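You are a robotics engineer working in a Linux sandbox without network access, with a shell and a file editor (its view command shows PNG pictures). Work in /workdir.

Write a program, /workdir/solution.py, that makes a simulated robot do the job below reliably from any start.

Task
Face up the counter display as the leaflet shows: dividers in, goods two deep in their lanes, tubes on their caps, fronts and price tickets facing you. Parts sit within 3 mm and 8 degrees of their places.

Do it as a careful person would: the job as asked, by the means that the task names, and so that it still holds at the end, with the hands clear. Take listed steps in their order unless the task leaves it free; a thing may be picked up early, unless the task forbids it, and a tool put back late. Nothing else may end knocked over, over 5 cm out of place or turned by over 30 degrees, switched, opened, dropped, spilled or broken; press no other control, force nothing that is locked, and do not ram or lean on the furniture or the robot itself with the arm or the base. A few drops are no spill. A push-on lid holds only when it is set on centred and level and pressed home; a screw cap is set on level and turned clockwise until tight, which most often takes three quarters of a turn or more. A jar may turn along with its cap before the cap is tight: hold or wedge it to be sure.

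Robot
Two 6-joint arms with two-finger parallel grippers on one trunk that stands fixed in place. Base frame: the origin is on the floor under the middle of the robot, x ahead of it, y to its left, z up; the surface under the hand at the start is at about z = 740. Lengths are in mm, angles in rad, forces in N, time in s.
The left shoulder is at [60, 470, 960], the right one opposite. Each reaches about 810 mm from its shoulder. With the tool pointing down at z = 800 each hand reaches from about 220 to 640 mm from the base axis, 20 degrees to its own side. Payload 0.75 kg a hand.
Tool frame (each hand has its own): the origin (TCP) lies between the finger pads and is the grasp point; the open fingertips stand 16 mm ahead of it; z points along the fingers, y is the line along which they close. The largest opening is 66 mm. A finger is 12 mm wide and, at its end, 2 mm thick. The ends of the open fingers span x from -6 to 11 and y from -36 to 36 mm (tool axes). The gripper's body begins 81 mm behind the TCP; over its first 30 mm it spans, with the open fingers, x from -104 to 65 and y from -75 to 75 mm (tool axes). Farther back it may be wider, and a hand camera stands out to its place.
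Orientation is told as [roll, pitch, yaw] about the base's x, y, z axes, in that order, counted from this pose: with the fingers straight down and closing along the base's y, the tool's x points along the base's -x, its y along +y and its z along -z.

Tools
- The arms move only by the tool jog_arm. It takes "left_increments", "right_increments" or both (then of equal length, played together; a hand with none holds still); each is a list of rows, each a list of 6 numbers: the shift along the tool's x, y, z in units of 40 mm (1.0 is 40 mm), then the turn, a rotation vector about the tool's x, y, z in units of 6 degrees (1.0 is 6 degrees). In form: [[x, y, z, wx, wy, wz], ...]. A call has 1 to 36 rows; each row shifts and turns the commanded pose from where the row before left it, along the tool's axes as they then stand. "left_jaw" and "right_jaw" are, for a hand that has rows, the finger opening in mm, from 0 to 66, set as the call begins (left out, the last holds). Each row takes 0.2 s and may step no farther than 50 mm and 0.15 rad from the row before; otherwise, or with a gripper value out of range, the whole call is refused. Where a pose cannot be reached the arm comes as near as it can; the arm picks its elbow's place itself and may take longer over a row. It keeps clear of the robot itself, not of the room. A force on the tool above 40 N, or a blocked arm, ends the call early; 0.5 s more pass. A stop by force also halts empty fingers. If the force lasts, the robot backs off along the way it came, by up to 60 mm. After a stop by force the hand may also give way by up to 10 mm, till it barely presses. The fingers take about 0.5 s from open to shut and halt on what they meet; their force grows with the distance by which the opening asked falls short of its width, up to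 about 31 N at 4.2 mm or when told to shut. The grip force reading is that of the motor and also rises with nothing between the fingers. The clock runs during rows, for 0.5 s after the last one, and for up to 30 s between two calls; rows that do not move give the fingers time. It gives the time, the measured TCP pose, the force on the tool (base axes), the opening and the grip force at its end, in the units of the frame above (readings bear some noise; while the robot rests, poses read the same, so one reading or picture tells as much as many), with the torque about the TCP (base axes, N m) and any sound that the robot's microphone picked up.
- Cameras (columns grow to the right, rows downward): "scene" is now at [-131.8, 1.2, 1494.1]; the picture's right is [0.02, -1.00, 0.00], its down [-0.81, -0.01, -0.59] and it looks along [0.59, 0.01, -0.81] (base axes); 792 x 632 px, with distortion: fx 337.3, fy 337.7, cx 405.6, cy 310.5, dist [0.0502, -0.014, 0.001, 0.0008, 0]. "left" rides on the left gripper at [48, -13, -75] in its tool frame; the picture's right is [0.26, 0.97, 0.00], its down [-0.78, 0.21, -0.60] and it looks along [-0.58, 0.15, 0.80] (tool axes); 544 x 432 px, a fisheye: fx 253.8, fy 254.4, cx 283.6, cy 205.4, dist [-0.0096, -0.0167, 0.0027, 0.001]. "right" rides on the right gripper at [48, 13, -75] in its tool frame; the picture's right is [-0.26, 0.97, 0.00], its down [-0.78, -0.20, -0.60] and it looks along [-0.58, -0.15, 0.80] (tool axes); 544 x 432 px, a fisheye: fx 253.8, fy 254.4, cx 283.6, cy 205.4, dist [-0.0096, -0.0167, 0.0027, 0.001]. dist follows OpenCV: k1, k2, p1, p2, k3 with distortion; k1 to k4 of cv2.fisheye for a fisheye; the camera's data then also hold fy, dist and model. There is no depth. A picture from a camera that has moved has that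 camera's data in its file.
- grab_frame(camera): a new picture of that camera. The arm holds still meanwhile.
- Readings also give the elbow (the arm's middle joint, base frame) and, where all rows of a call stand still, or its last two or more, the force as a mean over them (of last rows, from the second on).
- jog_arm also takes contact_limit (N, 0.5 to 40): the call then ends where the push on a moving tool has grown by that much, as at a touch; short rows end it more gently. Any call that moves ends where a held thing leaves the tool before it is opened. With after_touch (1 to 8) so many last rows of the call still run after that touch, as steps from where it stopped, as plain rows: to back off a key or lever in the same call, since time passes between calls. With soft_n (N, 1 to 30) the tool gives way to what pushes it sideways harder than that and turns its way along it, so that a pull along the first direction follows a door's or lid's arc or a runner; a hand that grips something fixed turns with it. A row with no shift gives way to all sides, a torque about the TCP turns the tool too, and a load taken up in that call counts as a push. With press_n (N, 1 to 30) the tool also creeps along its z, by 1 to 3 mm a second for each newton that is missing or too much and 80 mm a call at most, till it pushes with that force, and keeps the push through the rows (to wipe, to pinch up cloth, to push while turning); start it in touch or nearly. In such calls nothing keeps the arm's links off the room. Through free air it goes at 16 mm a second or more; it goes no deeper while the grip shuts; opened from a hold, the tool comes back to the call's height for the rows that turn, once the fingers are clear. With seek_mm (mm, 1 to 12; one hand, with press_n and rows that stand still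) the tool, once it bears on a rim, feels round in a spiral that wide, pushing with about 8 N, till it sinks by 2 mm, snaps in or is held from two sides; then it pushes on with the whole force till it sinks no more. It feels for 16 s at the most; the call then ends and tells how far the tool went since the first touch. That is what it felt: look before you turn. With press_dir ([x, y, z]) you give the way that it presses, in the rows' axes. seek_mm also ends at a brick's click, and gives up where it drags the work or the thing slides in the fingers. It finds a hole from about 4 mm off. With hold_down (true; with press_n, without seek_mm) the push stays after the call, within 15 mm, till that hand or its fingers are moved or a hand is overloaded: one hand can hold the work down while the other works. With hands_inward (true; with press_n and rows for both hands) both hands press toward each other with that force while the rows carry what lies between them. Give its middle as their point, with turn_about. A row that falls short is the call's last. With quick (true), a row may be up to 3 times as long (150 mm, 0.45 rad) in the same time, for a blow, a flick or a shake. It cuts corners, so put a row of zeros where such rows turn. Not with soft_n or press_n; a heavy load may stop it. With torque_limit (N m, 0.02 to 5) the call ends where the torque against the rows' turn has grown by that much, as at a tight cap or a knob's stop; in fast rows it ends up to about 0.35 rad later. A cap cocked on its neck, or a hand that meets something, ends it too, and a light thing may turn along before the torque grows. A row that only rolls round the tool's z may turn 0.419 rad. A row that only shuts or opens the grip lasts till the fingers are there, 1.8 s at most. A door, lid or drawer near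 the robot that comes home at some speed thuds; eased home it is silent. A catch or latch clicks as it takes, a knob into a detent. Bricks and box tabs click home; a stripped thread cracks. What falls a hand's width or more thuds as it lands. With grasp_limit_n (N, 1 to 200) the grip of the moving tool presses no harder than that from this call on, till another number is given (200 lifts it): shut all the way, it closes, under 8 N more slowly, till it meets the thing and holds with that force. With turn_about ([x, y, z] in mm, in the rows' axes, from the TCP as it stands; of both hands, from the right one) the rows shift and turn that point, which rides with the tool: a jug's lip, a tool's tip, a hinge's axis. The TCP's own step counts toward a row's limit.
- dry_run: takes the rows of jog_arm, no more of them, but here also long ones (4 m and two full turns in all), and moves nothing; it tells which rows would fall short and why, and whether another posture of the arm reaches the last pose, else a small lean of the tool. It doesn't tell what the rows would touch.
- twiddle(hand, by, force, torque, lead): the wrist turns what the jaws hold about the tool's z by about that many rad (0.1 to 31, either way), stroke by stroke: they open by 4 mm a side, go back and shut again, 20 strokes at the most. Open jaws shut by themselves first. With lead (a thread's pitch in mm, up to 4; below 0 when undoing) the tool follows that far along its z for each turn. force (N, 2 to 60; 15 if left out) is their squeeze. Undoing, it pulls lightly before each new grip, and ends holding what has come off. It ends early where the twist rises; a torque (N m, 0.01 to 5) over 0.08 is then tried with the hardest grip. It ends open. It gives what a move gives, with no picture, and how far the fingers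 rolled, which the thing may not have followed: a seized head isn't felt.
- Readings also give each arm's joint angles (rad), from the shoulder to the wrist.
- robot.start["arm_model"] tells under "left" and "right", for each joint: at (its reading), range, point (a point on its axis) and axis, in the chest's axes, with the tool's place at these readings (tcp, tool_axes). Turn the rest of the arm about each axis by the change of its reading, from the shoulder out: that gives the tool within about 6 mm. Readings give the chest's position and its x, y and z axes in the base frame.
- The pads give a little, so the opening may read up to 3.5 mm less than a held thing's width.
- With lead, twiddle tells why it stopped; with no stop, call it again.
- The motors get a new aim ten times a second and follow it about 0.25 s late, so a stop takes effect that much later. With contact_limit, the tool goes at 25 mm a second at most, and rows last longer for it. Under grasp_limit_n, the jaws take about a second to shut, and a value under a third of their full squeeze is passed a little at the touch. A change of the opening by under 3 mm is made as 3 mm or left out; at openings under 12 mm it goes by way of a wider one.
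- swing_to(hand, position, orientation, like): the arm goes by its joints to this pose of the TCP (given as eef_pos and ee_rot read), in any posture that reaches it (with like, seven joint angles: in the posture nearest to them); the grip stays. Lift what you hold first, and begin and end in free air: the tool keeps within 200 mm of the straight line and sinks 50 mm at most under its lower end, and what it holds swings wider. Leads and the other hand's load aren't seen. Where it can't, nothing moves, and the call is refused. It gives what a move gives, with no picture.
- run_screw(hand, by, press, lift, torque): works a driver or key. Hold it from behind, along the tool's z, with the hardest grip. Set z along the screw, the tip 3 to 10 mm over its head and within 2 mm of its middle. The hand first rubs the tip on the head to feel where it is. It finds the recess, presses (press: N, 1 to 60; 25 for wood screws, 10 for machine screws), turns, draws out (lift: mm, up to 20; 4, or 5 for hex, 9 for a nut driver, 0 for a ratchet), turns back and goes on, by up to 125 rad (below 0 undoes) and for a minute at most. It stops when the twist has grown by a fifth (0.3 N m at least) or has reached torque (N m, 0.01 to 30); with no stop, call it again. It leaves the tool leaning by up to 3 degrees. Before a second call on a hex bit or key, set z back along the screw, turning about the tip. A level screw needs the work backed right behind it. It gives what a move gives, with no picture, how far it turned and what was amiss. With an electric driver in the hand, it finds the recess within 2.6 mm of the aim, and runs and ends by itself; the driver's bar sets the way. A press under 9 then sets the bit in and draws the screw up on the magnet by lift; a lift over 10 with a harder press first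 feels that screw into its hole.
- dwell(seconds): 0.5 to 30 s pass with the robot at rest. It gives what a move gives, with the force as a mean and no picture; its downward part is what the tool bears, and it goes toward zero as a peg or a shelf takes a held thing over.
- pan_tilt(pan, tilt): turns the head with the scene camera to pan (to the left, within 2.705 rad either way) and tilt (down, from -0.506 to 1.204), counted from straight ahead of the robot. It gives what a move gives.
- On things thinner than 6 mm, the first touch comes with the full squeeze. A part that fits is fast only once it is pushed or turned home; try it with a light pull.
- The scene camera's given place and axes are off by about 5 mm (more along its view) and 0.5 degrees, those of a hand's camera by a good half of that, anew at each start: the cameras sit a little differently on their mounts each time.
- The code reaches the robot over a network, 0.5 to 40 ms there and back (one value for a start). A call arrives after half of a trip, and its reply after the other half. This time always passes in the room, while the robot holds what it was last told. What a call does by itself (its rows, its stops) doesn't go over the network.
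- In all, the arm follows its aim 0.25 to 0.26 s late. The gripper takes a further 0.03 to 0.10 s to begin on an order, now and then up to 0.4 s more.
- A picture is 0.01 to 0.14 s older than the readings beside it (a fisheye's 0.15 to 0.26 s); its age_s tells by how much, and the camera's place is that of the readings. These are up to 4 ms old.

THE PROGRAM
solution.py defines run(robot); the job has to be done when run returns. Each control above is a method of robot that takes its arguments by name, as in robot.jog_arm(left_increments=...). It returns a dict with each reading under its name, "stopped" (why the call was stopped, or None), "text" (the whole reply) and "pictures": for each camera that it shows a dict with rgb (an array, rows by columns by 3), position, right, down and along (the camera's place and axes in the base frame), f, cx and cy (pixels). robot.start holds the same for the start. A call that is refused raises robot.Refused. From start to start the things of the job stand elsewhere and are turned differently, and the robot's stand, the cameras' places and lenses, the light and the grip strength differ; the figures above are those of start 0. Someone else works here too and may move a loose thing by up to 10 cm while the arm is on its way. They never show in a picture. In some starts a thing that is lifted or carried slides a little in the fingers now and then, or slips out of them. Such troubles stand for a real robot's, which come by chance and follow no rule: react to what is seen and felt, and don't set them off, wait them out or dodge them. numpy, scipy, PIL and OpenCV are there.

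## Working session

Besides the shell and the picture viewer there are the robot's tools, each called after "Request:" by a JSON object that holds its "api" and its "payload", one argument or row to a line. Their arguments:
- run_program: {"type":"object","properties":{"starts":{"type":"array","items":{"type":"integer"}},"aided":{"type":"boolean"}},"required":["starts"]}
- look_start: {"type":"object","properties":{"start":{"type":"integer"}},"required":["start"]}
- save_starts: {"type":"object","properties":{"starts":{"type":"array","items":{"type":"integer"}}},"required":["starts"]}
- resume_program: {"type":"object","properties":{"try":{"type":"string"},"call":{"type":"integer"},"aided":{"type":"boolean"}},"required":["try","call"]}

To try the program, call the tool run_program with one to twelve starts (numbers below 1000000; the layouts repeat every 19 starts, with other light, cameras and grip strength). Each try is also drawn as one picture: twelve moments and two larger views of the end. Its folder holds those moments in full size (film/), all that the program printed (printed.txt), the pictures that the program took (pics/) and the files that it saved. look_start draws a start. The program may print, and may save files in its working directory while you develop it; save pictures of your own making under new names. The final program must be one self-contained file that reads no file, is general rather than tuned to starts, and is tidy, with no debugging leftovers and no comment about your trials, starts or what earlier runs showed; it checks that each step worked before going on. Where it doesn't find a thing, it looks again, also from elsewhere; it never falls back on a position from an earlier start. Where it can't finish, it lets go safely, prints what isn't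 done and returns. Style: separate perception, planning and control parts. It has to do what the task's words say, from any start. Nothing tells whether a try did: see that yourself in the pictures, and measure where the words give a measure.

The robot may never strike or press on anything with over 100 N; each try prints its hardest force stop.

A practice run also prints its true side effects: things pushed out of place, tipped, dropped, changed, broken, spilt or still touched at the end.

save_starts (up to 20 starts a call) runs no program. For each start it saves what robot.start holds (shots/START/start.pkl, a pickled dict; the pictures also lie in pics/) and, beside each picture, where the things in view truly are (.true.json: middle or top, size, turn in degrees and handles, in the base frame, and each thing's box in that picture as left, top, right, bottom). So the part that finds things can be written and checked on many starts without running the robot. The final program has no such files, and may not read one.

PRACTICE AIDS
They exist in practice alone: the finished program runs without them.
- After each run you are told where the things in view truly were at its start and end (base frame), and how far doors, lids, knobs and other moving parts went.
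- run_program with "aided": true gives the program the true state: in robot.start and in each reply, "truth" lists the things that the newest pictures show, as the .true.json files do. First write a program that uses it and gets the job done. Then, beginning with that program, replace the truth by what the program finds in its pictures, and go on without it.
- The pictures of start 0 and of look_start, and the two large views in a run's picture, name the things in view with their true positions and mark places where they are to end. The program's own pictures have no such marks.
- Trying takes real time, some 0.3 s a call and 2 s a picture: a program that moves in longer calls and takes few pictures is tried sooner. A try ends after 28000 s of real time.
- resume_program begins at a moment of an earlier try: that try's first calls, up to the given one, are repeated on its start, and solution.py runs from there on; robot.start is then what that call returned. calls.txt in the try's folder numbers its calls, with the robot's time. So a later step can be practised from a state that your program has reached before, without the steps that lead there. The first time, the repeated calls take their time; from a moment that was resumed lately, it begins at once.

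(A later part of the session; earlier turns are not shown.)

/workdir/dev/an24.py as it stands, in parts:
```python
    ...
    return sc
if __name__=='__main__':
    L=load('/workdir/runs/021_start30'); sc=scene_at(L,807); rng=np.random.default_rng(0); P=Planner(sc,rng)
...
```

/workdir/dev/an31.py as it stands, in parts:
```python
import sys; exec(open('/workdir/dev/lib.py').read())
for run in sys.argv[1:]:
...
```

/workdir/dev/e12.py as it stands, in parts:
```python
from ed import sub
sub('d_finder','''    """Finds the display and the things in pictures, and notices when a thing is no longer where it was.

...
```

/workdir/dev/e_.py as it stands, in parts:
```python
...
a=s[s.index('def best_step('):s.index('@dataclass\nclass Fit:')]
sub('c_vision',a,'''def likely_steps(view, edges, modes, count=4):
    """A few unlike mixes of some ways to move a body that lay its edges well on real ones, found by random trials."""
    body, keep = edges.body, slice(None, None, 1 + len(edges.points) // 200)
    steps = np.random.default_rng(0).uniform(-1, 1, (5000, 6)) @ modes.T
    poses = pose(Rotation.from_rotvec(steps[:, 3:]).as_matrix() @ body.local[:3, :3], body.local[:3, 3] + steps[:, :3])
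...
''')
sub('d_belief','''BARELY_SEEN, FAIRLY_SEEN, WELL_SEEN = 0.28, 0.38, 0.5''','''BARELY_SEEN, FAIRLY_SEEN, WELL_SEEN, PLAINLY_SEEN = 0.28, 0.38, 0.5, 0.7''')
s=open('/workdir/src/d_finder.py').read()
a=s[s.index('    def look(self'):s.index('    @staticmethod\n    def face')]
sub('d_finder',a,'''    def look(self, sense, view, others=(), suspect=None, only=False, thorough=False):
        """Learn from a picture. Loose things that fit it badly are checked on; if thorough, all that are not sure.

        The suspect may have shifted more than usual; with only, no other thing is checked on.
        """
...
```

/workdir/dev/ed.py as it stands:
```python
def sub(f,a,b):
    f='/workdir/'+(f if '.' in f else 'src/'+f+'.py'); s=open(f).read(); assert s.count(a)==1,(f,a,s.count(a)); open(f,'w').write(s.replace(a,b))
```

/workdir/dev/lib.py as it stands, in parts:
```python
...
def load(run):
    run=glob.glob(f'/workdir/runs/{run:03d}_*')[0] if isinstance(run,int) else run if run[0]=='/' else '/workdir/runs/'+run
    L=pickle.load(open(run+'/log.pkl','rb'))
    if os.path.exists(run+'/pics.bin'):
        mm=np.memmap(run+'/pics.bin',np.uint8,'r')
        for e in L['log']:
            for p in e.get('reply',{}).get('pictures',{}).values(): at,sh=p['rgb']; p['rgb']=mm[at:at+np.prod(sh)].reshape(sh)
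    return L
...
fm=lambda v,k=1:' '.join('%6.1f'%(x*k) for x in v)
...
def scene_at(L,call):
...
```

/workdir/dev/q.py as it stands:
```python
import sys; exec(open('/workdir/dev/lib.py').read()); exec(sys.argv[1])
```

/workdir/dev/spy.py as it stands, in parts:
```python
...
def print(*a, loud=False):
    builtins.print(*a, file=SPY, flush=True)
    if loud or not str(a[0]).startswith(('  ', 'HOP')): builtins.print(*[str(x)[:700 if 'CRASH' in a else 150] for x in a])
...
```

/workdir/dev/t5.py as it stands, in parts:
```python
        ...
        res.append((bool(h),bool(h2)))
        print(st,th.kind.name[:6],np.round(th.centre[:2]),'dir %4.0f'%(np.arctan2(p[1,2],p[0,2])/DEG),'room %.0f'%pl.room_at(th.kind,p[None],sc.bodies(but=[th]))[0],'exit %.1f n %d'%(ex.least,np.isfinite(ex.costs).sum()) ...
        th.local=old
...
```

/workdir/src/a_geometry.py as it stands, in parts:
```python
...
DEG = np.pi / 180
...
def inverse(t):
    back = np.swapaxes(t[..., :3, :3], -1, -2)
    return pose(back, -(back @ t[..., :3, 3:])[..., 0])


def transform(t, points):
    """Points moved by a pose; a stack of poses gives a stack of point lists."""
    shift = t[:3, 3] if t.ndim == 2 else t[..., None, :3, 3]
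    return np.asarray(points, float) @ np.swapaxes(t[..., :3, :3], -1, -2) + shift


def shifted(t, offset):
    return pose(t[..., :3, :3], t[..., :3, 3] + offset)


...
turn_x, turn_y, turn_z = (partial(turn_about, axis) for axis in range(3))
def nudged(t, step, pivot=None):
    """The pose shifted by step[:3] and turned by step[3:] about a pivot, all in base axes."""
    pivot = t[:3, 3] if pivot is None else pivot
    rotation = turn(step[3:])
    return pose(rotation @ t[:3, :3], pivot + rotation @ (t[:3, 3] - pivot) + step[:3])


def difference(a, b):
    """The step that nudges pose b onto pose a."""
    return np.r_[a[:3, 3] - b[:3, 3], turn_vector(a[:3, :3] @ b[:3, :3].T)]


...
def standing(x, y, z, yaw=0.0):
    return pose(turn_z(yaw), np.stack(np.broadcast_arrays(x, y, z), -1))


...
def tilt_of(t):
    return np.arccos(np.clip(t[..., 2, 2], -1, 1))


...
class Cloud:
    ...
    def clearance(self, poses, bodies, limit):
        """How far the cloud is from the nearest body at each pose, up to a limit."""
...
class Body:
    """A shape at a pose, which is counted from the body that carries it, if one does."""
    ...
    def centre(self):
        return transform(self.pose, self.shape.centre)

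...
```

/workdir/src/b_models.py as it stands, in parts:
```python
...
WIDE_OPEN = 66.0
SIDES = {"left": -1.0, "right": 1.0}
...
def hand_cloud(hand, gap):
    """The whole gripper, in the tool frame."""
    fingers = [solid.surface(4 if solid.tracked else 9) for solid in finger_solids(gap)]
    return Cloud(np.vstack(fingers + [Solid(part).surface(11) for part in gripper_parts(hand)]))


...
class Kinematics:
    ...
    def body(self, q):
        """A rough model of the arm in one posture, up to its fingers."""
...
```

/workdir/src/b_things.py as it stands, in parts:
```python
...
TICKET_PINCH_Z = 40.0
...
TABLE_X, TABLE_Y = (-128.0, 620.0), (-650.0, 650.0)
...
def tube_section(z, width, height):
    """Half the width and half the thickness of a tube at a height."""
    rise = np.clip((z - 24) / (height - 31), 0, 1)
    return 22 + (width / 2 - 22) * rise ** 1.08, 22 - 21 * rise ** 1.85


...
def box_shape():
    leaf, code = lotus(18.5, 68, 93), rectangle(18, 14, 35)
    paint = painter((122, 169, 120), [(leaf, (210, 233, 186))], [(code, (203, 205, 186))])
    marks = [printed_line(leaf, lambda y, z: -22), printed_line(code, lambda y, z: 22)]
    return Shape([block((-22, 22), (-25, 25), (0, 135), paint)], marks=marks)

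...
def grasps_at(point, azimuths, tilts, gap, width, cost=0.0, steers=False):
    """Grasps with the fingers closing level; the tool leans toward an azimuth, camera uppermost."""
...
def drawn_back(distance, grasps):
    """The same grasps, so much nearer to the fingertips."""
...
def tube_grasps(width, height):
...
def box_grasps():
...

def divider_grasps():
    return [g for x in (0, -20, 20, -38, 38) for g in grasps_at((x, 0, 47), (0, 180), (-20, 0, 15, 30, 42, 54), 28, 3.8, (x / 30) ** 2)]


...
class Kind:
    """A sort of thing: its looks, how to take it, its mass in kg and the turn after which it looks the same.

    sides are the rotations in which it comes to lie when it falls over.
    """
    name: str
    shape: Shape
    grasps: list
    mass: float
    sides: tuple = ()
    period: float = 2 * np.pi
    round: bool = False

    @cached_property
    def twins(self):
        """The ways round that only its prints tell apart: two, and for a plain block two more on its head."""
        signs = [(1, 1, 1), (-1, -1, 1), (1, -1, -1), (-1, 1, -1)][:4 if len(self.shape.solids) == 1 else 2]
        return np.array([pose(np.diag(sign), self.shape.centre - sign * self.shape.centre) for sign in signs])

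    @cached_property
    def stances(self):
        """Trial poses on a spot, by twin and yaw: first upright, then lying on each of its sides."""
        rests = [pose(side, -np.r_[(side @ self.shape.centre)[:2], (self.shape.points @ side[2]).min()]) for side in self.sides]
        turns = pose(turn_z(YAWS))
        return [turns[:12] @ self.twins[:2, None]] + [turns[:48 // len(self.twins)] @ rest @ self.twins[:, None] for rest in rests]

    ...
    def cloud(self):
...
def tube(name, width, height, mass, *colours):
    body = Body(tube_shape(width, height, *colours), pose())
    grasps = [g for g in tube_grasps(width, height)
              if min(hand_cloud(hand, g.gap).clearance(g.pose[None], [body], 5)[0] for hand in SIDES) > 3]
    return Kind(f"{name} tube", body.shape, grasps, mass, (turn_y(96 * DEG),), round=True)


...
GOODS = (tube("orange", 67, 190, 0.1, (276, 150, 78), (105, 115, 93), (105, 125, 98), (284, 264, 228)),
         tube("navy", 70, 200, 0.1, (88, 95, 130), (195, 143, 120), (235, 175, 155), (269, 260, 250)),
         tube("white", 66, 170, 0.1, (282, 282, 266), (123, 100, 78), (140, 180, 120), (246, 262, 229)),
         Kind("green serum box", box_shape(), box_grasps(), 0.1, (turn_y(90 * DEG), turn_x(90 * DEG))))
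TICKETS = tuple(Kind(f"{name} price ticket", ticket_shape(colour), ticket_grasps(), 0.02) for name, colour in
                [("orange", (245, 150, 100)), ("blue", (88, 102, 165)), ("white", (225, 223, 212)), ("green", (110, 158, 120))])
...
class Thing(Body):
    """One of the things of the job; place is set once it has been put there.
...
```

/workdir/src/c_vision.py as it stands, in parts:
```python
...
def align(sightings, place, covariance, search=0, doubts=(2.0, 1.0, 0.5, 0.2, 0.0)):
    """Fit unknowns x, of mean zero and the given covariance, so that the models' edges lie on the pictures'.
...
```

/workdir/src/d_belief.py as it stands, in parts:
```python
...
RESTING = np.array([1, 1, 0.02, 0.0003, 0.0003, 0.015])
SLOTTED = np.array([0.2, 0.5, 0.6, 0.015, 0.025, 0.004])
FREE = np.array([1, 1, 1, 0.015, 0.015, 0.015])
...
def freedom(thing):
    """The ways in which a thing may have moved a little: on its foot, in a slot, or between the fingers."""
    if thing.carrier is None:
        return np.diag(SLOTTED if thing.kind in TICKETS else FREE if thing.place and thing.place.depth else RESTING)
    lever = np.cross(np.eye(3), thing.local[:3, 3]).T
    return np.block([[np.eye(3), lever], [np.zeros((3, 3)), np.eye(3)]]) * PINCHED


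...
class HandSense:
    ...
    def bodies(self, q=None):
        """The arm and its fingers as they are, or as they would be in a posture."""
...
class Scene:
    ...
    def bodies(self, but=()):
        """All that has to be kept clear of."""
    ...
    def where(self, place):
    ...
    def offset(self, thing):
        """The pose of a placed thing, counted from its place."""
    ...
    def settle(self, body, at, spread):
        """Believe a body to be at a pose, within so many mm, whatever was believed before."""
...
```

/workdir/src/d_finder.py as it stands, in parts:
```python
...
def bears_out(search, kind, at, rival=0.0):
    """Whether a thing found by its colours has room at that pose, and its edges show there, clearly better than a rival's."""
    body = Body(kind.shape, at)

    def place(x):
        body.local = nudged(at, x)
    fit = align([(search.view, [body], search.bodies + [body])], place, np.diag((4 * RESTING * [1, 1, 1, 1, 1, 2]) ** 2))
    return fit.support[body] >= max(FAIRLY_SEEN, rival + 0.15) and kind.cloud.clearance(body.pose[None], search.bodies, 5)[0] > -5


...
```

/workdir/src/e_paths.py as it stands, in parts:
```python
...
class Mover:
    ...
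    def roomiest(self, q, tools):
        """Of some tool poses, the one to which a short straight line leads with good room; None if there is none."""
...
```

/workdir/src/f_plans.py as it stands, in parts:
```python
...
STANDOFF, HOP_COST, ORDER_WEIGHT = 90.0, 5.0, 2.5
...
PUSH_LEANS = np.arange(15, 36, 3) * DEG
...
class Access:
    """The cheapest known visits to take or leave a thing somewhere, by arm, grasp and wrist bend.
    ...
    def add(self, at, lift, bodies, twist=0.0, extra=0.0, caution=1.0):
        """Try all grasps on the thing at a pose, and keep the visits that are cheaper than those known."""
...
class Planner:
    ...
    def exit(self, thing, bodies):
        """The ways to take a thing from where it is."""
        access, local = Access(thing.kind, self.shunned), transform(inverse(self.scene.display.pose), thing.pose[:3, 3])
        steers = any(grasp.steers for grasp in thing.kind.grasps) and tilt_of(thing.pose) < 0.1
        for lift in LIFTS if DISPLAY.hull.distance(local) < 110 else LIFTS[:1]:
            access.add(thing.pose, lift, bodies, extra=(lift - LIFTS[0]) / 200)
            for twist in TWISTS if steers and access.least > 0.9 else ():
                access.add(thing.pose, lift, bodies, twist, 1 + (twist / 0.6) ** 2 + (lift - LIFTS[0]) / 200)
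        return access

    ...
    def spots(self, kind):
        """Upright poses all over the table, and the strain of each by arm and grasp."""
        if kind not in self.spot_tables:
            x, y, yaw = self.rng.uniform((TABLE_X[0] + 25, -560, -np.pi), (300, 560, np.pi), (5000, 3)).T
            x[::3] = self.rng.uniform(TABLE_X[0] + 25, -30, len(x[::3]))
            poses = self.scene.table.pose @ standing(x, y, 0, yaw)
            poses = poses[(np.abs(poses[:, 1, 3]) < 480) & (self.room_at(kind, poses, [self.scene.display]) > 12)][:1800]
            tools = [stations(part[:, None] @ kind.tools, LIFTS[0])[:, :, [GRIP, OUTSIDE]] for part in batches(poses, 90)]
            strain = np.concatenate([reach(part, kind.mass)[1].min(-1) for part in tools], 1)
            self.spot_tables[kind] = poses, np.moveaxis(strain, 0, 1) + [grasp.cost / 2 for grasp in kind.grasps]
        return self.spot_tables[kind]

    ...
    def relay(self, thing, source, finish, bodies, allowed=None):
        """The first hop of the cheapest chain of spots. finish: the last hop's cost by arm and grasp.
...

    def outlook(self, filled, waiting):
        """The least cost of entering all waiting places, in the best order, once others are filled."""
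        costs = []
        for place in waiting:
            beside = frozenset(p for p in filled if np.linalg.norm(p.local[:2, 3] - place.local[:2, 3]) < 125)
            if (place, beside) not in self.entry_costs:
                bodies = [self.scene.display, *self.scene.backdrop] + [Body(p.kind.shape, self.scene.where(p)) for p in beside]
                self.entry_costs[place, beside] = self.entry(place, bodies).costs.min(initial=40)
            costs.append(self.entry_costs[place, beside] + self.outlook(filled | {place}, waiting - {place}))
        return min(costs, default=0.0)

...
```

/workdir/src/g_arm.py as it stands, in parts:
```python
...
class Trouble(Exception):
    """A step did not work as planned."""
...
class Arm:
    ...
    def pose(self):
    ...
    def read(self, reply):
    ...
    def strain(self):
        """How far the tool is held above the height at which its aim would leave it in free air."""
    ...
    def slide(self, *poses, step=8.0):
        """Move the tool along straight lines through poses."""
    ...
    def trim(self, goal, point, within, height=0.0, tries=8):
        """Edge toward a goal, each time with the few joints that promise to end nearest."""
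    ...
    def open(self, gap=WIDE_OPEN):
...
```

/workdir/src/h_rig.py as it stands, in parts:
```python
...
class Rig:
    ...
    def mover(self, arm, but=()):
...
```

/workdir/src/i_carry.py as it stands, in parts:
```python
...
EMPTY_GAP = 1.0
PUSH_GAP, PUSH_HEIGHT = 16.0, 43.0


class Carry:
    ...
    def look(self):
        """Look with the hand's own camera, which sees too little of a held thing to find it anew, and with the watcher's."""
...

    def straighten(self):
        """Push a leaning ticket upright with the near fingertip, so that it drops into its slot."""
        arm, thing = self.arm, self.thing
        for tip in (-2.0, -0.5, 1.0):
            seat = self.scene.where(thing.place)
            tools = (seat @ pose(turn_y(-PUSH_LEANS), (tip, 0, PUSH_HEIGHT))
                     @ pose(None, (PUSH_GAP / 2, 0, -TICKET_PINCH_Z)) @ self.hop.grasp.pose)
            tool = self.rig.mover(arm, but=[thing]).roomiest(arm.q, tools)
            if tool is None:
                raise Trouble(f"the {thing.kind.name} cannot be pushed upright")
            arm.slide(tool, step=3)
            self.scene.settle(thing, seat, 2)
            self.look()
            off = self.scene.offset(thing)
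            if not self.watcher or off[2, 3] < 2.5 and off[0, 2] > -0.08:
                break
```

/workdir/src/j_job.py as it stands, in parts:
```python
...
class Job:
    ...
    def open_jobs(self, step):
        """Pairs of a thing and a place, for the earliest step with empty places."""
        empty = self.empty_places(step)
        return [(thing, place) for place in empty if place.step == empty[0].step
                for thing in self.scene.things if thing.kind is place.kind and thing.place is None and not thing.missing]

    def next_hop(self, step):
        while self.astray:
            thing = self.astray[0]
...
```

View /workdir/v/a.png

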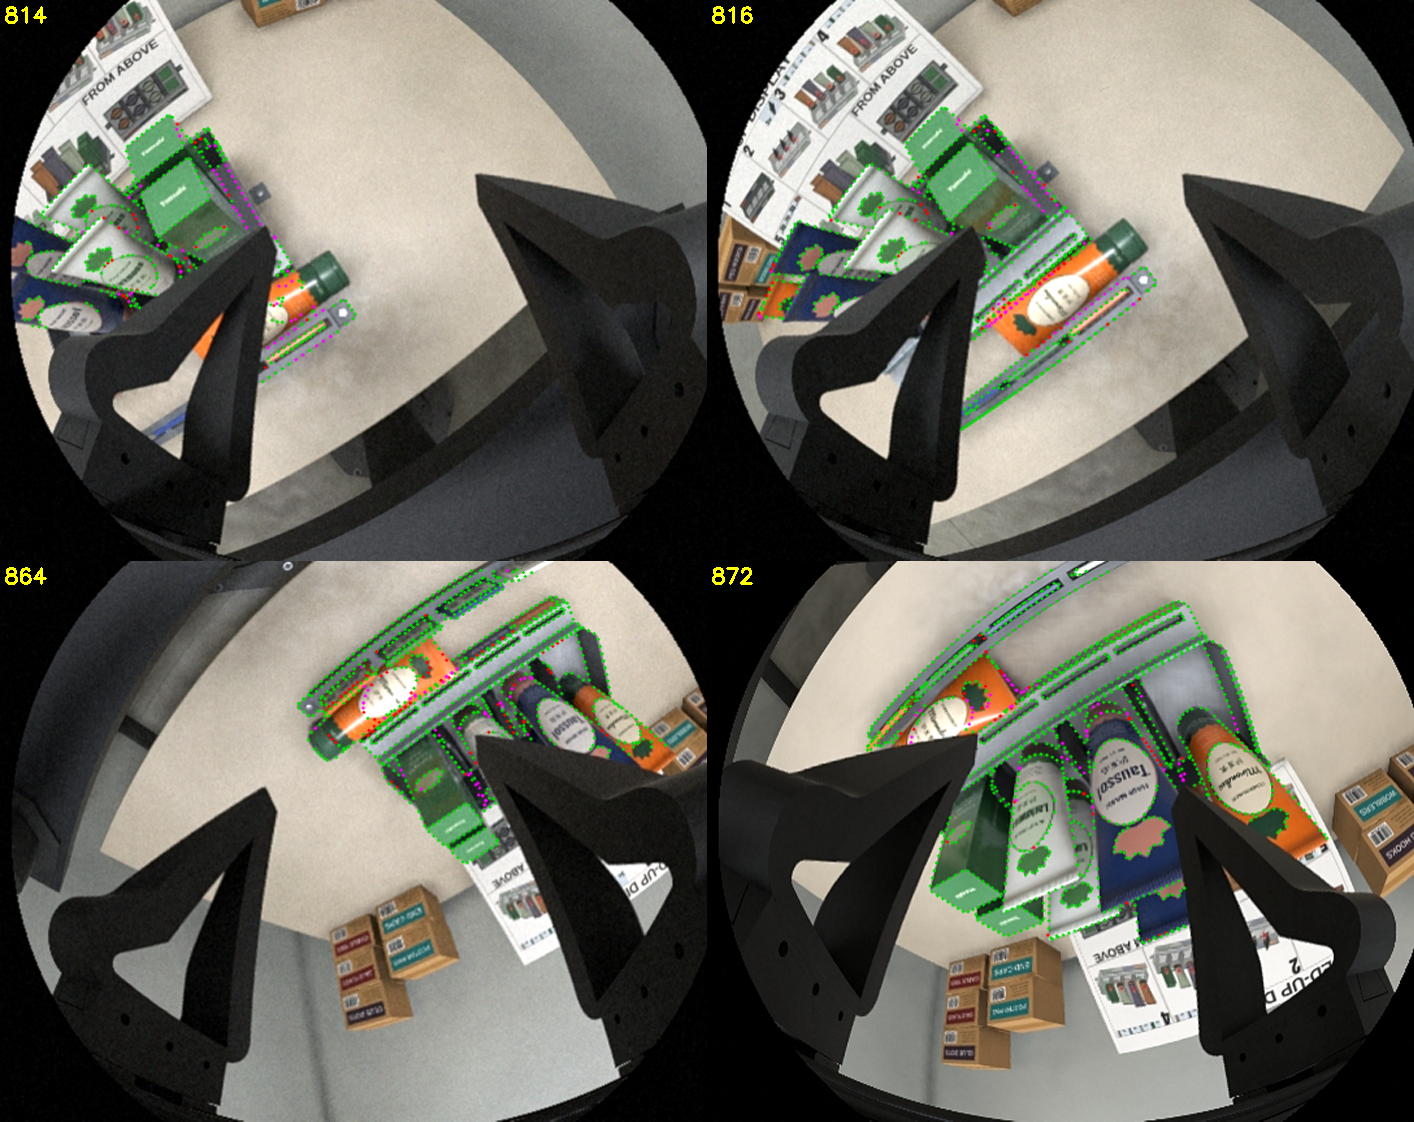

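```bash
cd /workdir && export OMP_NUM_THREADS=1 OPENBLAS_NUM_THREADS=1 && python dev/q.py "
for run in sorted(glob.glob('runs/0*/log.pkl')):
    if os.path.getsize(run)>6e8: print('skip',run); continue
    L=pickle.load(open(run,'rb')); s=set()
    for e in L['log'] if isinstance(L,dict) else []:
        for t in (e.get('reply') or {}).get('truth',[]):
            if t.get('tilt',0)>75: s.add((t['name'],*t['centre'],t['tilt'],t['yaw']))
    if s: print(run,s)
" | cut -c1-400; cat src/c_watch.py; cat dev/truth.py
```

```text
runs/012_start2/log.pkl {('navy tube', 302.0, 532.0, 17.0, 96, -109.0), ('navy tube', 299.0, 526.0, 18.0, 95, -108.0)}
runs/017_start0/log.pkl {('white tube', 554.0, -393.0, 763.0, 99, -61.0), ('orange tube', 756.0, -491.0, 769.0, 89, -92.0), ('orange tube', 771.0, -482.0, 760.0, 93, -91.0), ('white tube', 541.0, -363.0, 760.0, 93, -78.0)}
runs/018_start0/log.pkl {('navy tube', 401.0, 515.0, 759.0, 96, -165.0)}
runs/018_start2/log.pkl {('blue price ticket', 402.0, -121.0, 742.0, 90, -90.0)}
runs/018_start3/log.pkl {('blue price ticket', 402.0, 149.0, 742.0, 90, -88.0)}
runs/018_start5/log.pkl {('blue price ticket', 448.0, -77.0, 742.0, 90, -90.0)}
runs/024_start53/log.pkl {('orange tube', 400.0, -12.0, 762.0, 91, 0.0), ('orange tube', 398.0, -15.0, 772.0, 86, -6.0)}


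# ======================================================================
# Perception: searching a picture by colour
# ======================================================================

SURPRISE, MOTLEY = 9.0, 3.5


def tints(colours):
    """Brightness and a hue vector, such that shade changes mostly the first."""
    opponent = (colours @ OPPONENT.T).astype(np.float32)
    return np.concatenate([np.log(opponent[..., :1] + 30), opponent[..., 1:] / (opponent[..., :1] + 50)], -1)


def mismatch(seen, expected):
    """How unlike two tints are, in squared tolerances; a hue may be much paler or deeper than expected."""
    strength = np.hypot(expected[..., 1], expected[..., 2]) + 1e-6
    off = seen - expected
    along = (off[..., 1] * expected[..., 1] + off[..., 2] * expected[..., 2]) / strength
    across = (off[..., 1] * expected[..., 2] - off[..., 2] * expected[..., 1]) / strength
    return (off[..., 0] / 0.2) ** 2 + (along / (0.025 + 0.3 * strength)) ** 2 + (across / (0.022 + 0.08 * strength)) ** 2


def most_surprise(shape):
    return MOTLEY if shape.motley else SURPRISE


@dataclass
class Sighting:
    """The best pose of a shape for each way of turning it, and how much of the picture each would explain."""
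    poses: np.ndarray
    gains: np.ndarray
    quality: float
    share: float

    @property
    def pose(self):
        return self.poses.reshape(-1, 4, 4)[np.argmax(self.gains)]


class Search:
    """A picture read against the bodies that are known, to find what else it shows."""

    def __init__(self, view):
        self.view, self.layers = view, {}
        self.grid = view.grid(2) - 0.5
        self.bodies = self.depth = self.surprise = None

    @cached_property
    def seen(self):
        return tints(self.view.rgb * self.view.gain)

    @cached_property
    def rays(self):
        return self.view.rays(self.grid.reshape(-1, 2))

    @cached_property
    def inside(self):
        return self.view.shows(self.view.grid(1), 2)

    def layer(self, body):
        key = body, body.pose.tobytes()
        if key not in self.layers:
            eye, rotation = self.view.pose[:3, 3], body.pose[:3, :3]
            depth, paint, normal = body.shape.cast((eye - body.pose[:3, 3]) @ rotation, self.rays @ rotation)
            hit = np.flatnonzero(np.isfinite(depth))
            self.layers[key] = hit, depth[hit], lit(paint[hit], normal[hit] @ rotation[2])
        return self.layers[key]

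    def against(self, bodies):
        """Note how far away these bodies are at each pixel, and how badly they explain its colour."""
        self.bodies, count = bodies, len(self.rays)
        depth, colour, most = np.full(count, 1e4), np.tile(WALL_COLOUR, (count, 1)), np.full(count, MOTLEY)
        for body in bodies:
            hit, far, paint = self.layer(body)
            nearer = far < depth[hit]
            hit = hit[nearer]
            depth[hit], colour[hit], most[hit] = far[nearer], paint[nearer], most_surprise(body.shape)

        def image(values, method):
            small = values.reshape(*self.grid.shape[:2], -1).astype(np.float32)
            return cv2.resize(small, self.inside.shape[::-1], interpolation=method)
        self.depth = image(depth, cv2.INTER_NEAREST) * self.inside
        self.surprise = np.minimum(mismatch(self.seen, tints(image(colour, cv2.INTER_LINEAR))), image(most, cv2.INTER_NEAREST))
        return self

    def lookup(self, points):
        """The pixels of points, and whether they are in plain view."""
        column, row = np.moveaxis(np.clip(np.rint(self.view.pixels(points)), 0, np.array(self.inside.shape[::-1]) - 1).astype(int), -1, 0)
        return (row, column), self.depth[row, column] > np.linalg.norm(points - self.view.pose[:3, 3], axis=-1) - 12

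    def score(self, shape, poses, count):
        """For each pose: how much better the picture is explained with the shape there, and its area in view, and in all."""
        points, normals, paint, area = shape.swatches
        points, normals = transform(poses, points[:count]), normals[:count] @ np.swapaxes(poses[..., :3, :3], -1, -2)
        weight = np.maximum(np.sum(normals * unit(self.view.pose[:3, 3] - points), -1), 0) * area / points.shape[-2]
        at, shown = self.lookup(points)
        gain = self.surprise[at] - np.minimum(mismatch(self.seen[at], tints(lit(paint[:count], normals[..., 2]))), most_surprise(shape))
        return np.sum(weight * shown * gain, -1), np.sum(weight * shown, -1), np.sum(weight, -1)

    def locate(self, shape, spots, ways, step):
        """Where a shape fits best, given spots on a grid of that step and the ways in which it may rest on a spot."""
        turned = ways.reshape(-1, 4, 4)
        for trials, count, keep in ((turned[::min(1 + len(turned) // 12, 3)], 80, 25), (turned, 200, 1)):
            gains = np.array([self.score(shape, shifted(trial, spots), count)[0] for trial in trials])
            spots = spots[np.argsort(-gains.max(0))[:keep]] if keep > 1 else spots[gains.argmax(1)]
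        poses = shifted(turned, spots)
        for size in (0.6 * step, 0.3 * step, 0.15 * step):
            poses = shifted(poses[:, None], corners((-size, 0, size), (-size, 0, size), (0,)))
            poses = poses[np.arange(len(poses)), self.score(shape, poses, 700)[0].argmax(1)]
        gains, shown, whole = self.score(shape, poses, 2500)
        best = np.argmax(gains)
        return Sighting(poses.reshape(ways.shape), gains.reshape(ways.shape[:-2]), gains[best] / max(shown[best], 1), shown[best] / whole[best])


KINDS = {k.name: k for k in (DIVIDER,) + GOODS + TICKETS}
def true_pose(t):
    return standing(*t['centre'][:2], t['foot_top_z'][0] if 'foot_top_z' in t else t['centre'][2] - t['size'][2] / 2, (t['yaw'] + 90) * DEG)
def fill_from_truth(scene, truth, rng, noise=1.0):
    b = [t for t in truth if t['name'] == 'blue price ticket'][0]['centre']
    scene.display.local = standing(b[0], 50 * round((b[1] - 42.5) / 50), 740); scene.belief.reset(scene.display, 2 * RESTING * [1, 1, 1, 1, 1, .1])
    scene.backdrop = scene.backdrop[:1]; scene.things = []
    for t in truth:
        if t['name'] == 'leaflet':
            scene.backdrop.append(Body(LEAFLET, true_pose(t)))
        elif t['name'] in KINDS:
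            k = KINDS[t['name']]; scene.things.append(Thing(k.shape, pose(), kind=k, confirmed=True, facing=np.array([1e4,0]))); scene.settle(scene.things[-1], nudged(true_pose(t), rng.normal(size=6) * RESTING * noise), 2.5)
```

```bash
cd /workdir && export OMP_NUM_THREADS=1 OPENBLAS_NUM_THREADS=1 && cat > dev/t7.py <<'E'
import sys; exec(open('/workdir/dev/lib.py').read())
def cases(run,rng,per=1):
    L=load(run)
    for n in [n for n in L['notes'] if n['kind']=='hop' and n['text'].split('[')[0].strip() in [k.name for k in GOODS]]:
        name=n['text'].split('[')[0].strip(); xy=np.array(n['text'].split('[')[1].split(']')[0].split(),float)
        for _ in range(per):
            sc=scene_at(L,n['call']); th=min([t for t in sc.things if t.kind.name==name],key=lambda t:np.linalg.norm(t.pose[:2,3]-xy))
            if th.place: continue
            foot=th.pose[:3,3].copy()
            if '-> spot' in n['text'] and rng.random()<.5: foot=transform(sc.display.pose,np.r_[np.array(n['text'].split('(')[1].split(')')[0].split(),float)[:2],0])
            for _ in range(30):
                ways=th.kind.stances[1+rng.integers(len(th.kind.sides))].reshape(-1,4,4); w=pose(turn_z(rng.uniform(0,.3)))@ways[rng.integers(len(ways))]
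                d=w[:3,2]*[1,1,0]; p=shifted(w,foot+d*rng.uniform(40,120)+np.r_[rng.normal(0,20,2),0])
                c=transform(inverse(sc.display.pose)@p,th.shape.centre)
                if c[0]>TABLE_X[0]+20 and abs(c[1])<630 and th.kind.cloud.clearance(p[None],[b for b in sc.bodies(but=[th]) if b is not sc.table],5)[0]>0: break
            else: continue
            th.local=p; yield sc,th
def flipped(gs): return gs+[replace(g,pose=g.pose@pose(turn_z(np.pi))) for g in gs]
def lying_kind(kind):
    if kind.round:
        h=kind.shape.points[:,2].max(); w=kind.shape.points[:,1].max()*2
        gs=[g for z in (15,45,70,92) for g in grasps_at((0,0,z),(0,180,15,165,-15,195),range(42,150,13),WIDE_OPEN,2*tube_section(z,w,h)[0],0)]
    else: gs=[g for z in (25,67,110) for a,wd in (((0,180),50),((90,-90),44)) for g in grasps_at((0,0,z),a,range(38,150,13),WIDE_OPEN,wd,0)]
    gs=flipped(drawn_back(8,gs)); body=Body(kind.shape,pose())
    return replace(kind,grasps=[g for g in gs if hand_cloud('left',g.gap).clearance(g.pose[None],[body],5)[0]>3])
if __name__=='__main__':
    LK={k:lying_kind(k) for k in GOODS}; rng=np.random.default_rng(1); res=[]
    for run in sys.argv[1:]:
        for sc,th in cases(run,rng):
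            pl=Planner(sc,rng); al=sc.bodies(but=[th]); fx=[b for b in al if not(isinstance(b,Thing) and b.is_loose)]
            r=[Access(k).add(th.pose,30,bs) for k in (th.kind,LK[th.kind]) for bs in (al,fx)]
            zs=sorted({round(transform(g.pose,(0,0,8))[2]) for g,c in zip(LK[th.kind].grasps,r[3].costs.min((0,2))) if c<20})
            res.append([a.least<20 for a in r]+[max(zs,default=0)>30])
            if not res[-1][1]: print(run[-2:],th.kind.name[:6],np.round(th.centre[:2]),np.round(transform(inverse(sc.display.pose),th.centre)[:2]),'dir %4.0f'%(np.arctan2(th.pose[1,2],th.pose[0,2])/DEG),fm([a.least for a in r]),zs)
    print(len(res),np.mean(res,0))
E
python -u dev/t7.py 024_start53 024_start54 024_start55 024_start56 > /tmp/a.txt & python -u dev/t7.py 024_start58 024_start59 024_start60 024_start61 > /tmp/b.txt; wait; cat /tmp/a.txt /tmp/b.txt | cut -c1-120
```

```text
53 white  [627. -81.] [ 266. -184.] dir -132    inf    inf    inf    inf []
53 white  [482. 394.] [125. 292.] dir  -20    inf    inf    0.8    0.3 [15, 45, 70, 92]
53 navy t [669. 495.] [313. 391.] dir   -6    inf    inf    0.3    0.3 [15, 45, 70, 92]
53 orange [571. 330.] [214. 227.] dir -166    inf    inf    0.4    0.4 [15, 45]
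53 white  [ 652. -264.] [ 289. -367.] dir   26    inf    inf    0.4    0.4 [15, 45, 70, 92]
53 green  [ 268. -224.] [ -94. -323.] dir  136    inf    inf    0.3    0.3 [25, 67, 110]
53 green  [ 580. -221.] [ 218. -324.] dir  -33    inf    inf    0.3    0.3 [25, 67, 110]
53 navy t [307. -11.] [ -54. -111.] dir   90    inf    inf    0.5    0.5 [15, 45, 70]
54 orange [250. 384.] [-106.  279.] dir  164    inf    inf    0.3    0.3 [15, 45, 70, 92]
54 navy t [ 599. -161.] [ 241. -268.] dir  -19    inf    inf    0.7    0.7 [15, 45, 70, 92]
54 green  [ 441. -276.] [  81. -381.] dir   31    inf    inf    0.3    0.3 [25, 67, 110]
54 white  [267.  23.] [-91. -81.] dir   95    inf    inf    1.9    1.3 [15, 45, 70]
54 white  [ 268. -173.] [ -91. -277.] dir -105    inf    inf    1.9    0.3 [15, 45, 70, 92]
54 white  [ 256. -150.] [-103. -255.] dir -138    inf    inf    5.1    0.3 [15, 45, 70, 92]
54 navy t [ 251. -123.] [-107. -227.] dir -111    inf    inf    0.5    0.5 [15, 45, 70, 92]
54 orange [ 256. -160.] [-103. -264.] dir -128    inf    inf    0.3    0.3 [15, 45, 70, 92]
55 orange [402. 348.] [ 44. 252.] dir    1    inf    inf    0.2    0.2 [15, 45, 70, 92]
55 white  [306.  50.] [-53. -46.] dir   91    inf    inf    1.8    1.8 [15, 45]
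55 navy t [ 253. -147.] [-107. -243.] dir -118    inf    inf    0.4    0.4 [15, 45, 70, 92]
56 green  [ 268. -461.] [ -90. -311.] dir -106    inf    inf    0.4    0.4 [25, 67]
56 navy t [306.  17.] [-54. 167.] dir -103    inf    inf    0.3    0.3 [15, 45, 70]
56 white  [266.  22.] [-94. 172.] dir  107    inf    inf    0.4    0.4 [15, 45, 70, 92]
55 [0.56 0.6  0.98 0.98 0.98]
58 orange [661. 336.] [250. 337.] dir  -90    inf    inf    1.6    1.6 [15, 45, 70]
58 green  [ 716. -423.] [ 304. -422.] dir   71    inf    inf    inf    inf []
58 green  [ 694. -486.] [ 281. -486.] dir  -28    inf    inf    0.4    0.4 [25, 67, 110]
59 white  [257. -31.] [-102.  122.] dir -116    inf    inf    0.3    0.3 [15, 45, 70, 92]
59 navy t [ 681. -408.] [ 322. -253.] dir  -40    inf    inf    6.1    1.5 [15, 45, 70, 92]
60 orange [270. 515.] [-87. 416.] dir   93    inf    inf    1.1    0.9 [15, 45, 70, 92]
60 white  [ 265. -193.] [ -94. -292.] dir -100    inf    inf    0.5    0.5 [15, 45, 70, 92]
60 navy t [333. 425.] [-24. 326.] dir  -16    inf    inf    0.3    0.3 [15, 45, 70, 92]
60 navy t [ 568. -197.] [ 209. -297.] dir   76    inf    inf    0.3    0.3 [15, 45, 70, 92]
60 navy t [ 254. -152.] [-105. -250.] dir -111    inf    inf    0.4    0.4 [15, 45, 70, 92]
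60 orange [259. -89.] [-100. -187.] dir -128    inf    inf    0.4    0.4 [15, 45, 70, 92]
60 orange [271. -72.] [ -89. -170.] dir -104    inf    inf    0.4    0.4 [15, 45, 70, 92]
61 white  [647. 105.] [281.   4.] dir   95    inf    inf    inf    inf []
61 orange [332. -81.] [ -35. -181.] dir  -74    inf    inf    1.5    1.5 [15, 45]
53 [0.7  0.74 0.96 0.96 0.96]
```

```bash
cd /workdir && PYTHONPATH=dev python - <<'E'
from ed import sub
# ---- fallen goods
sub('b_things','''def divider_grasps():''','''def cross_grasps(height, azimuths, width):
    """Grasps across goods that lie on the table, leaning along them either way, with the camera on either side."""
    grasps = drawn_back(8, grasps_at((0, 0, height), azimuths, range(42, 150, 13), WIDE_OPEN, width, ((height - 70) / 25) ** 2))
    return [replace(g, pose=g.pose @ pose(turn_z(roll)), cost=g.cost + g.pose[2, 2] ** 2) for g in grasps for roll in (0, np.pi)]


def divider_grasps():''')
sub('b_things','''    sides are the rotations in which it comes to lie when it falls over.
    """''','''    sides are the rotations in which it comes to lie when it falls over, and cross_grasps how it is taken then.
    """''')
sub('b_things','''    sides: tuple = ()
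    period: float = 2 * np.pi
    round: bool = False
''','''    sides: tuple = ()
    cross_grasps: list = None
    period: float = 2 * np.pi
    round: bool = False

    @cached_property
    def fallen(self):
        return replace(self, grasps=self.cross_grasps)
''')
sub('b_things','''    grasps = [g for g in tube_grasps(width, height)
              if min(hand_cloud(hand, g.gap).clearance(g.pose[None], [body], 5)[0] for hand in SIDES) > 3]
    return Kind(f"{name} tube", body.shape, grasps, mass, (turn_y(96 * DEG),), round=True)
''','''    across = [g for z in (15, 45, 70, 92) for g in cross_grasps(z, (0, 180), 2 * tube_section(z, width, height)[0])]
    grasps, across = ([g for g in some if min(hand_cloud(hand, g.gap).clearance(g.pose[None], [body], 5)[0] for hand in SIDES) > 3]
                      for some in (tube_grasps(width, height), across))
    return Kind(f"{name} tube", body.shape, grasps, mass, (turn_y(94.5 * DEG),), across, round=True)


def box(name, mass):
    across = [g for z in (30, 67, 110) for g in cross_grasps(z, (0, 180), 50) + cross_grasps(z, (90, -90), 44)]
    return Kind(name, box_shape(), box_grasps(), mass, (turn_y(90 * DEG), turn_x(90 * DEG)), across)
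''')
sub('b_things','''         Kind("green serum box", box_shape(), box_grasps(), 0.1, (turn_y(90 * DEG), turn_x(90 * DEG))))''','''         box("green serum box", 0.1))''')
sub('b_things','''    @property
    def is_loose(self):''','''    @property
    def has_fallen(self):
        return self.is_loose and tilt_of(self.pose) > 1

    @property
    def is_loose(self):''')
sub('d_belief','''        return np.diag(SLOTTED if thing.kind in TICKETS else FREE if thing.place and thing.place.depth else RESTING)
''','''        rocks = thing.has_fallen or thing.place and thing.place.depth
        return np.diag(SLOTTED if thing.kind in TICKETS else FREE if rocks else RESTING)
''')
sub('d_belief','''on its foot, in a slot, or between the fingers."""''','''on its foot or side, in a slot, or between the fingers."""''')
sub('d_finder','''    body = Body(kind.shape, at)

    def place(x):
        body.local = nudged(at, x)
    fit = align([(search.view, [body], search.bodies + [body])], place, np.diag((4 * RESTING * [1, 1, 1, 1, 1, 2]) ** 2))
''','''    body = Thing(kind.shape, at, kind=kind)

    def place(x):
        body.local = nudged(at, x)
    fit = align([(search.view, [body], search.bodies + [body])], place, (4 * freedom(body) * [1, 1, 1, 1, 1, 2]) ** 2)
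''')
sub('f_plans','''        access, local = Access(thing.kind, self.shunned), transform(inverse(self.scene.display.pose), thing.pose[:3, 3])
        steers = any(grasp.steers for grasp in thing.kind.grasps) and tilt_of(thing.pose) < 0.1
''','''        access = Access(thing.kind.fallen if thing.has_fallen else thing.kind, self.shunned)
        local = transform(inverse(self.scene.display.pose), thing.centre)
        steers = any(grasp.steers for grasp in access.kind.grasps) and tilt_of(thing.pose) < 0.1
''')
sub('f_plans','''        """Upright poses all over the table, and the strain of each by arm and grasp."""''','''        """Poses all over the table, for fallen goods also lying ones, and the strain of each by arm and grasp."""''')
sub('f_plans','''            poses = self.scene.table.pose @ standing(x, y, 0, yaw)
''','''            poses = self.scene.table.pose @ standing(x, y, 0, yaw)
            if kind.grasps is kind.cross_grasps:
                poses = poses @ self.rng.choice(np.concatenate([ways.reshape(-1, 4, 4) for ways in kind.stances]), len(poses))
''')
sub('f_plans','''    def outlook(self, filled, waiting):''','''    def stand_up(self, thing):
        """The first hop of a way to stand fallen goods on the table again; they may have to be laid down another way first."""
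        def upright(poses):
            return tilt_of(poses) < 0.1
        bodies = self.scene.bodies(but=[thing])
        source, (poses, strain) = self.exit(thing, bodies), self.spots(thing.kind.fallen)
        finish = strain[upright(poses)].min(0)
        hops = self.relay(thing, source, finish, bodies, upright), self.relay(thing, source, finish + HOP_COST, bodies)
        return min(filter(None, hops), key=lambda hop: hop.cost, default=None)

    def outlook(self, filled, waiting):''')
sub('j_job','''        return [(thing, place) for place in empty if place.step == empty[0].step
                for thing in self.scene.things if thing.kind is place.kind and thing.place is None and not thing.missing]

    def next_hop(self, step):
''','''        return [(thing, place) for place in empty if place.step == empty[0].step for thing in self.scene.things
                if thing.kind is place.kind and thing.place is None and not (thing.missing or thing.has_fallen)]

    def next_hop(self, step):
        for thing in self.scene.things:
            hop = thing.has_fallen and self.planner.stand_up(thing)
            if hop:
                return hop
''')
# ---- ticket nudge
sub('i_carry','''PUSH_GAP, PUSH_HEIGHT = 16.0, 43.0
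''','''PUSH_GAP, PUSH_HEIGHT = 16.0, 42.0
PUSH_TIP, PULL_TIP, MOST_LEAN = -3.0, -10.0, 1.7
''')
import re
s=open('src/i_carry.py').read(); s=s[:s.index('    def straighten(self):')]+'''    def straighten(self):
        """Push a leaning ticket upright with the near fingertip, so that it drops into its slot; the far one can pull it back."""
        arm, thing, way = self.arm, self.thing, 1
        for extra in (0.0, 0.7, 1.4, 2.1):
            seat = self.scene.where(thing.place)
            tip = np.array([(PUSH_TIP if way > 0 else PULL_TIP) + way * extra, 0, PUSH_HEIGHT])
            tools = seat @ pose(turn_y(-PUSH_LEANS), tip) @ pose(None, (PUSH_GAP / 2, 0, -TICKET_PINCH_Z)) @ self.hop.grasp.pose
            tool = self.rig.mover(arm, but=[thing]).roomiest(arm.q, tools)
            if tool is None:
                raise Trouble(f"the {thing.kind.name} cannot be pushed upright")
            if way * difference(tool, arm.pose)[0] > 6:
                arm.slide(shifted(tool, -2.5 * way * seat[:3, 0]), step=3)
            arm.trim(tool, transform(inverse(tool) @ seat, tip), 1.2, tries=4)
            self.scene.settle(thing, seat, 2)
            self.look()
            lean, _, height = transform(self.scene.offset(thing), thing.shape.centre) - thing.shape.centre
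            if abs(lean) < MOST_LEAN and height < 2.5:
                break
            way = -1 if lean > MOST_LEAN else 1
'''
open('src/i_carry.py','w').write(s)
E
grep -n "def difference" -A6 src/a_geometry.py; grep -n "def tilt_of" -A4 src/a_geometry.py; grep -n "class Body" -A32 src/a_geometry.py
```

```text
83:def difference(a, b):
84-    """The step that nudges pose b onto pose a."""
85-    return np.r_[a[:3, 3] - b[:3, 3], turn_vector(a[:3, :3] @ b[:3, :3].T)]
86-
87-
88-def between(a, b, count):
89-    """Poses along the straight way from a to b, without a itself."""
102:def tilt_of(t):
103-    return np.arccos(np.clip(t[..., 2, 2], -1, 1))
104-
105-
106-def wrap(angle, period=2 * np.pi):
256:class Body:
257-    """A shape at a pose, which is counted from the body that carries it, if one does."""
258-    shape: Shape
259-    local: np.ndarray
260-    carrier: "Body" = None
261-
262-    @property
263-    def pose(self):
264-        return self.local if self.carrier is None else self.carrier.pose @ self.local
265-
266-    @property
267-    def centre(self):
268-        return transform(self.pose, self.shape.centre)
269-
270-    def nudge(self, step):
271-        self.local = nudged(self.local, step)
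272-
273-    def hand_over(self, carrier):
274-        self.local = self.pose if carrier is None else inverse(carrier.pose) @ self.pose
275-        self.carrier = carrier
```

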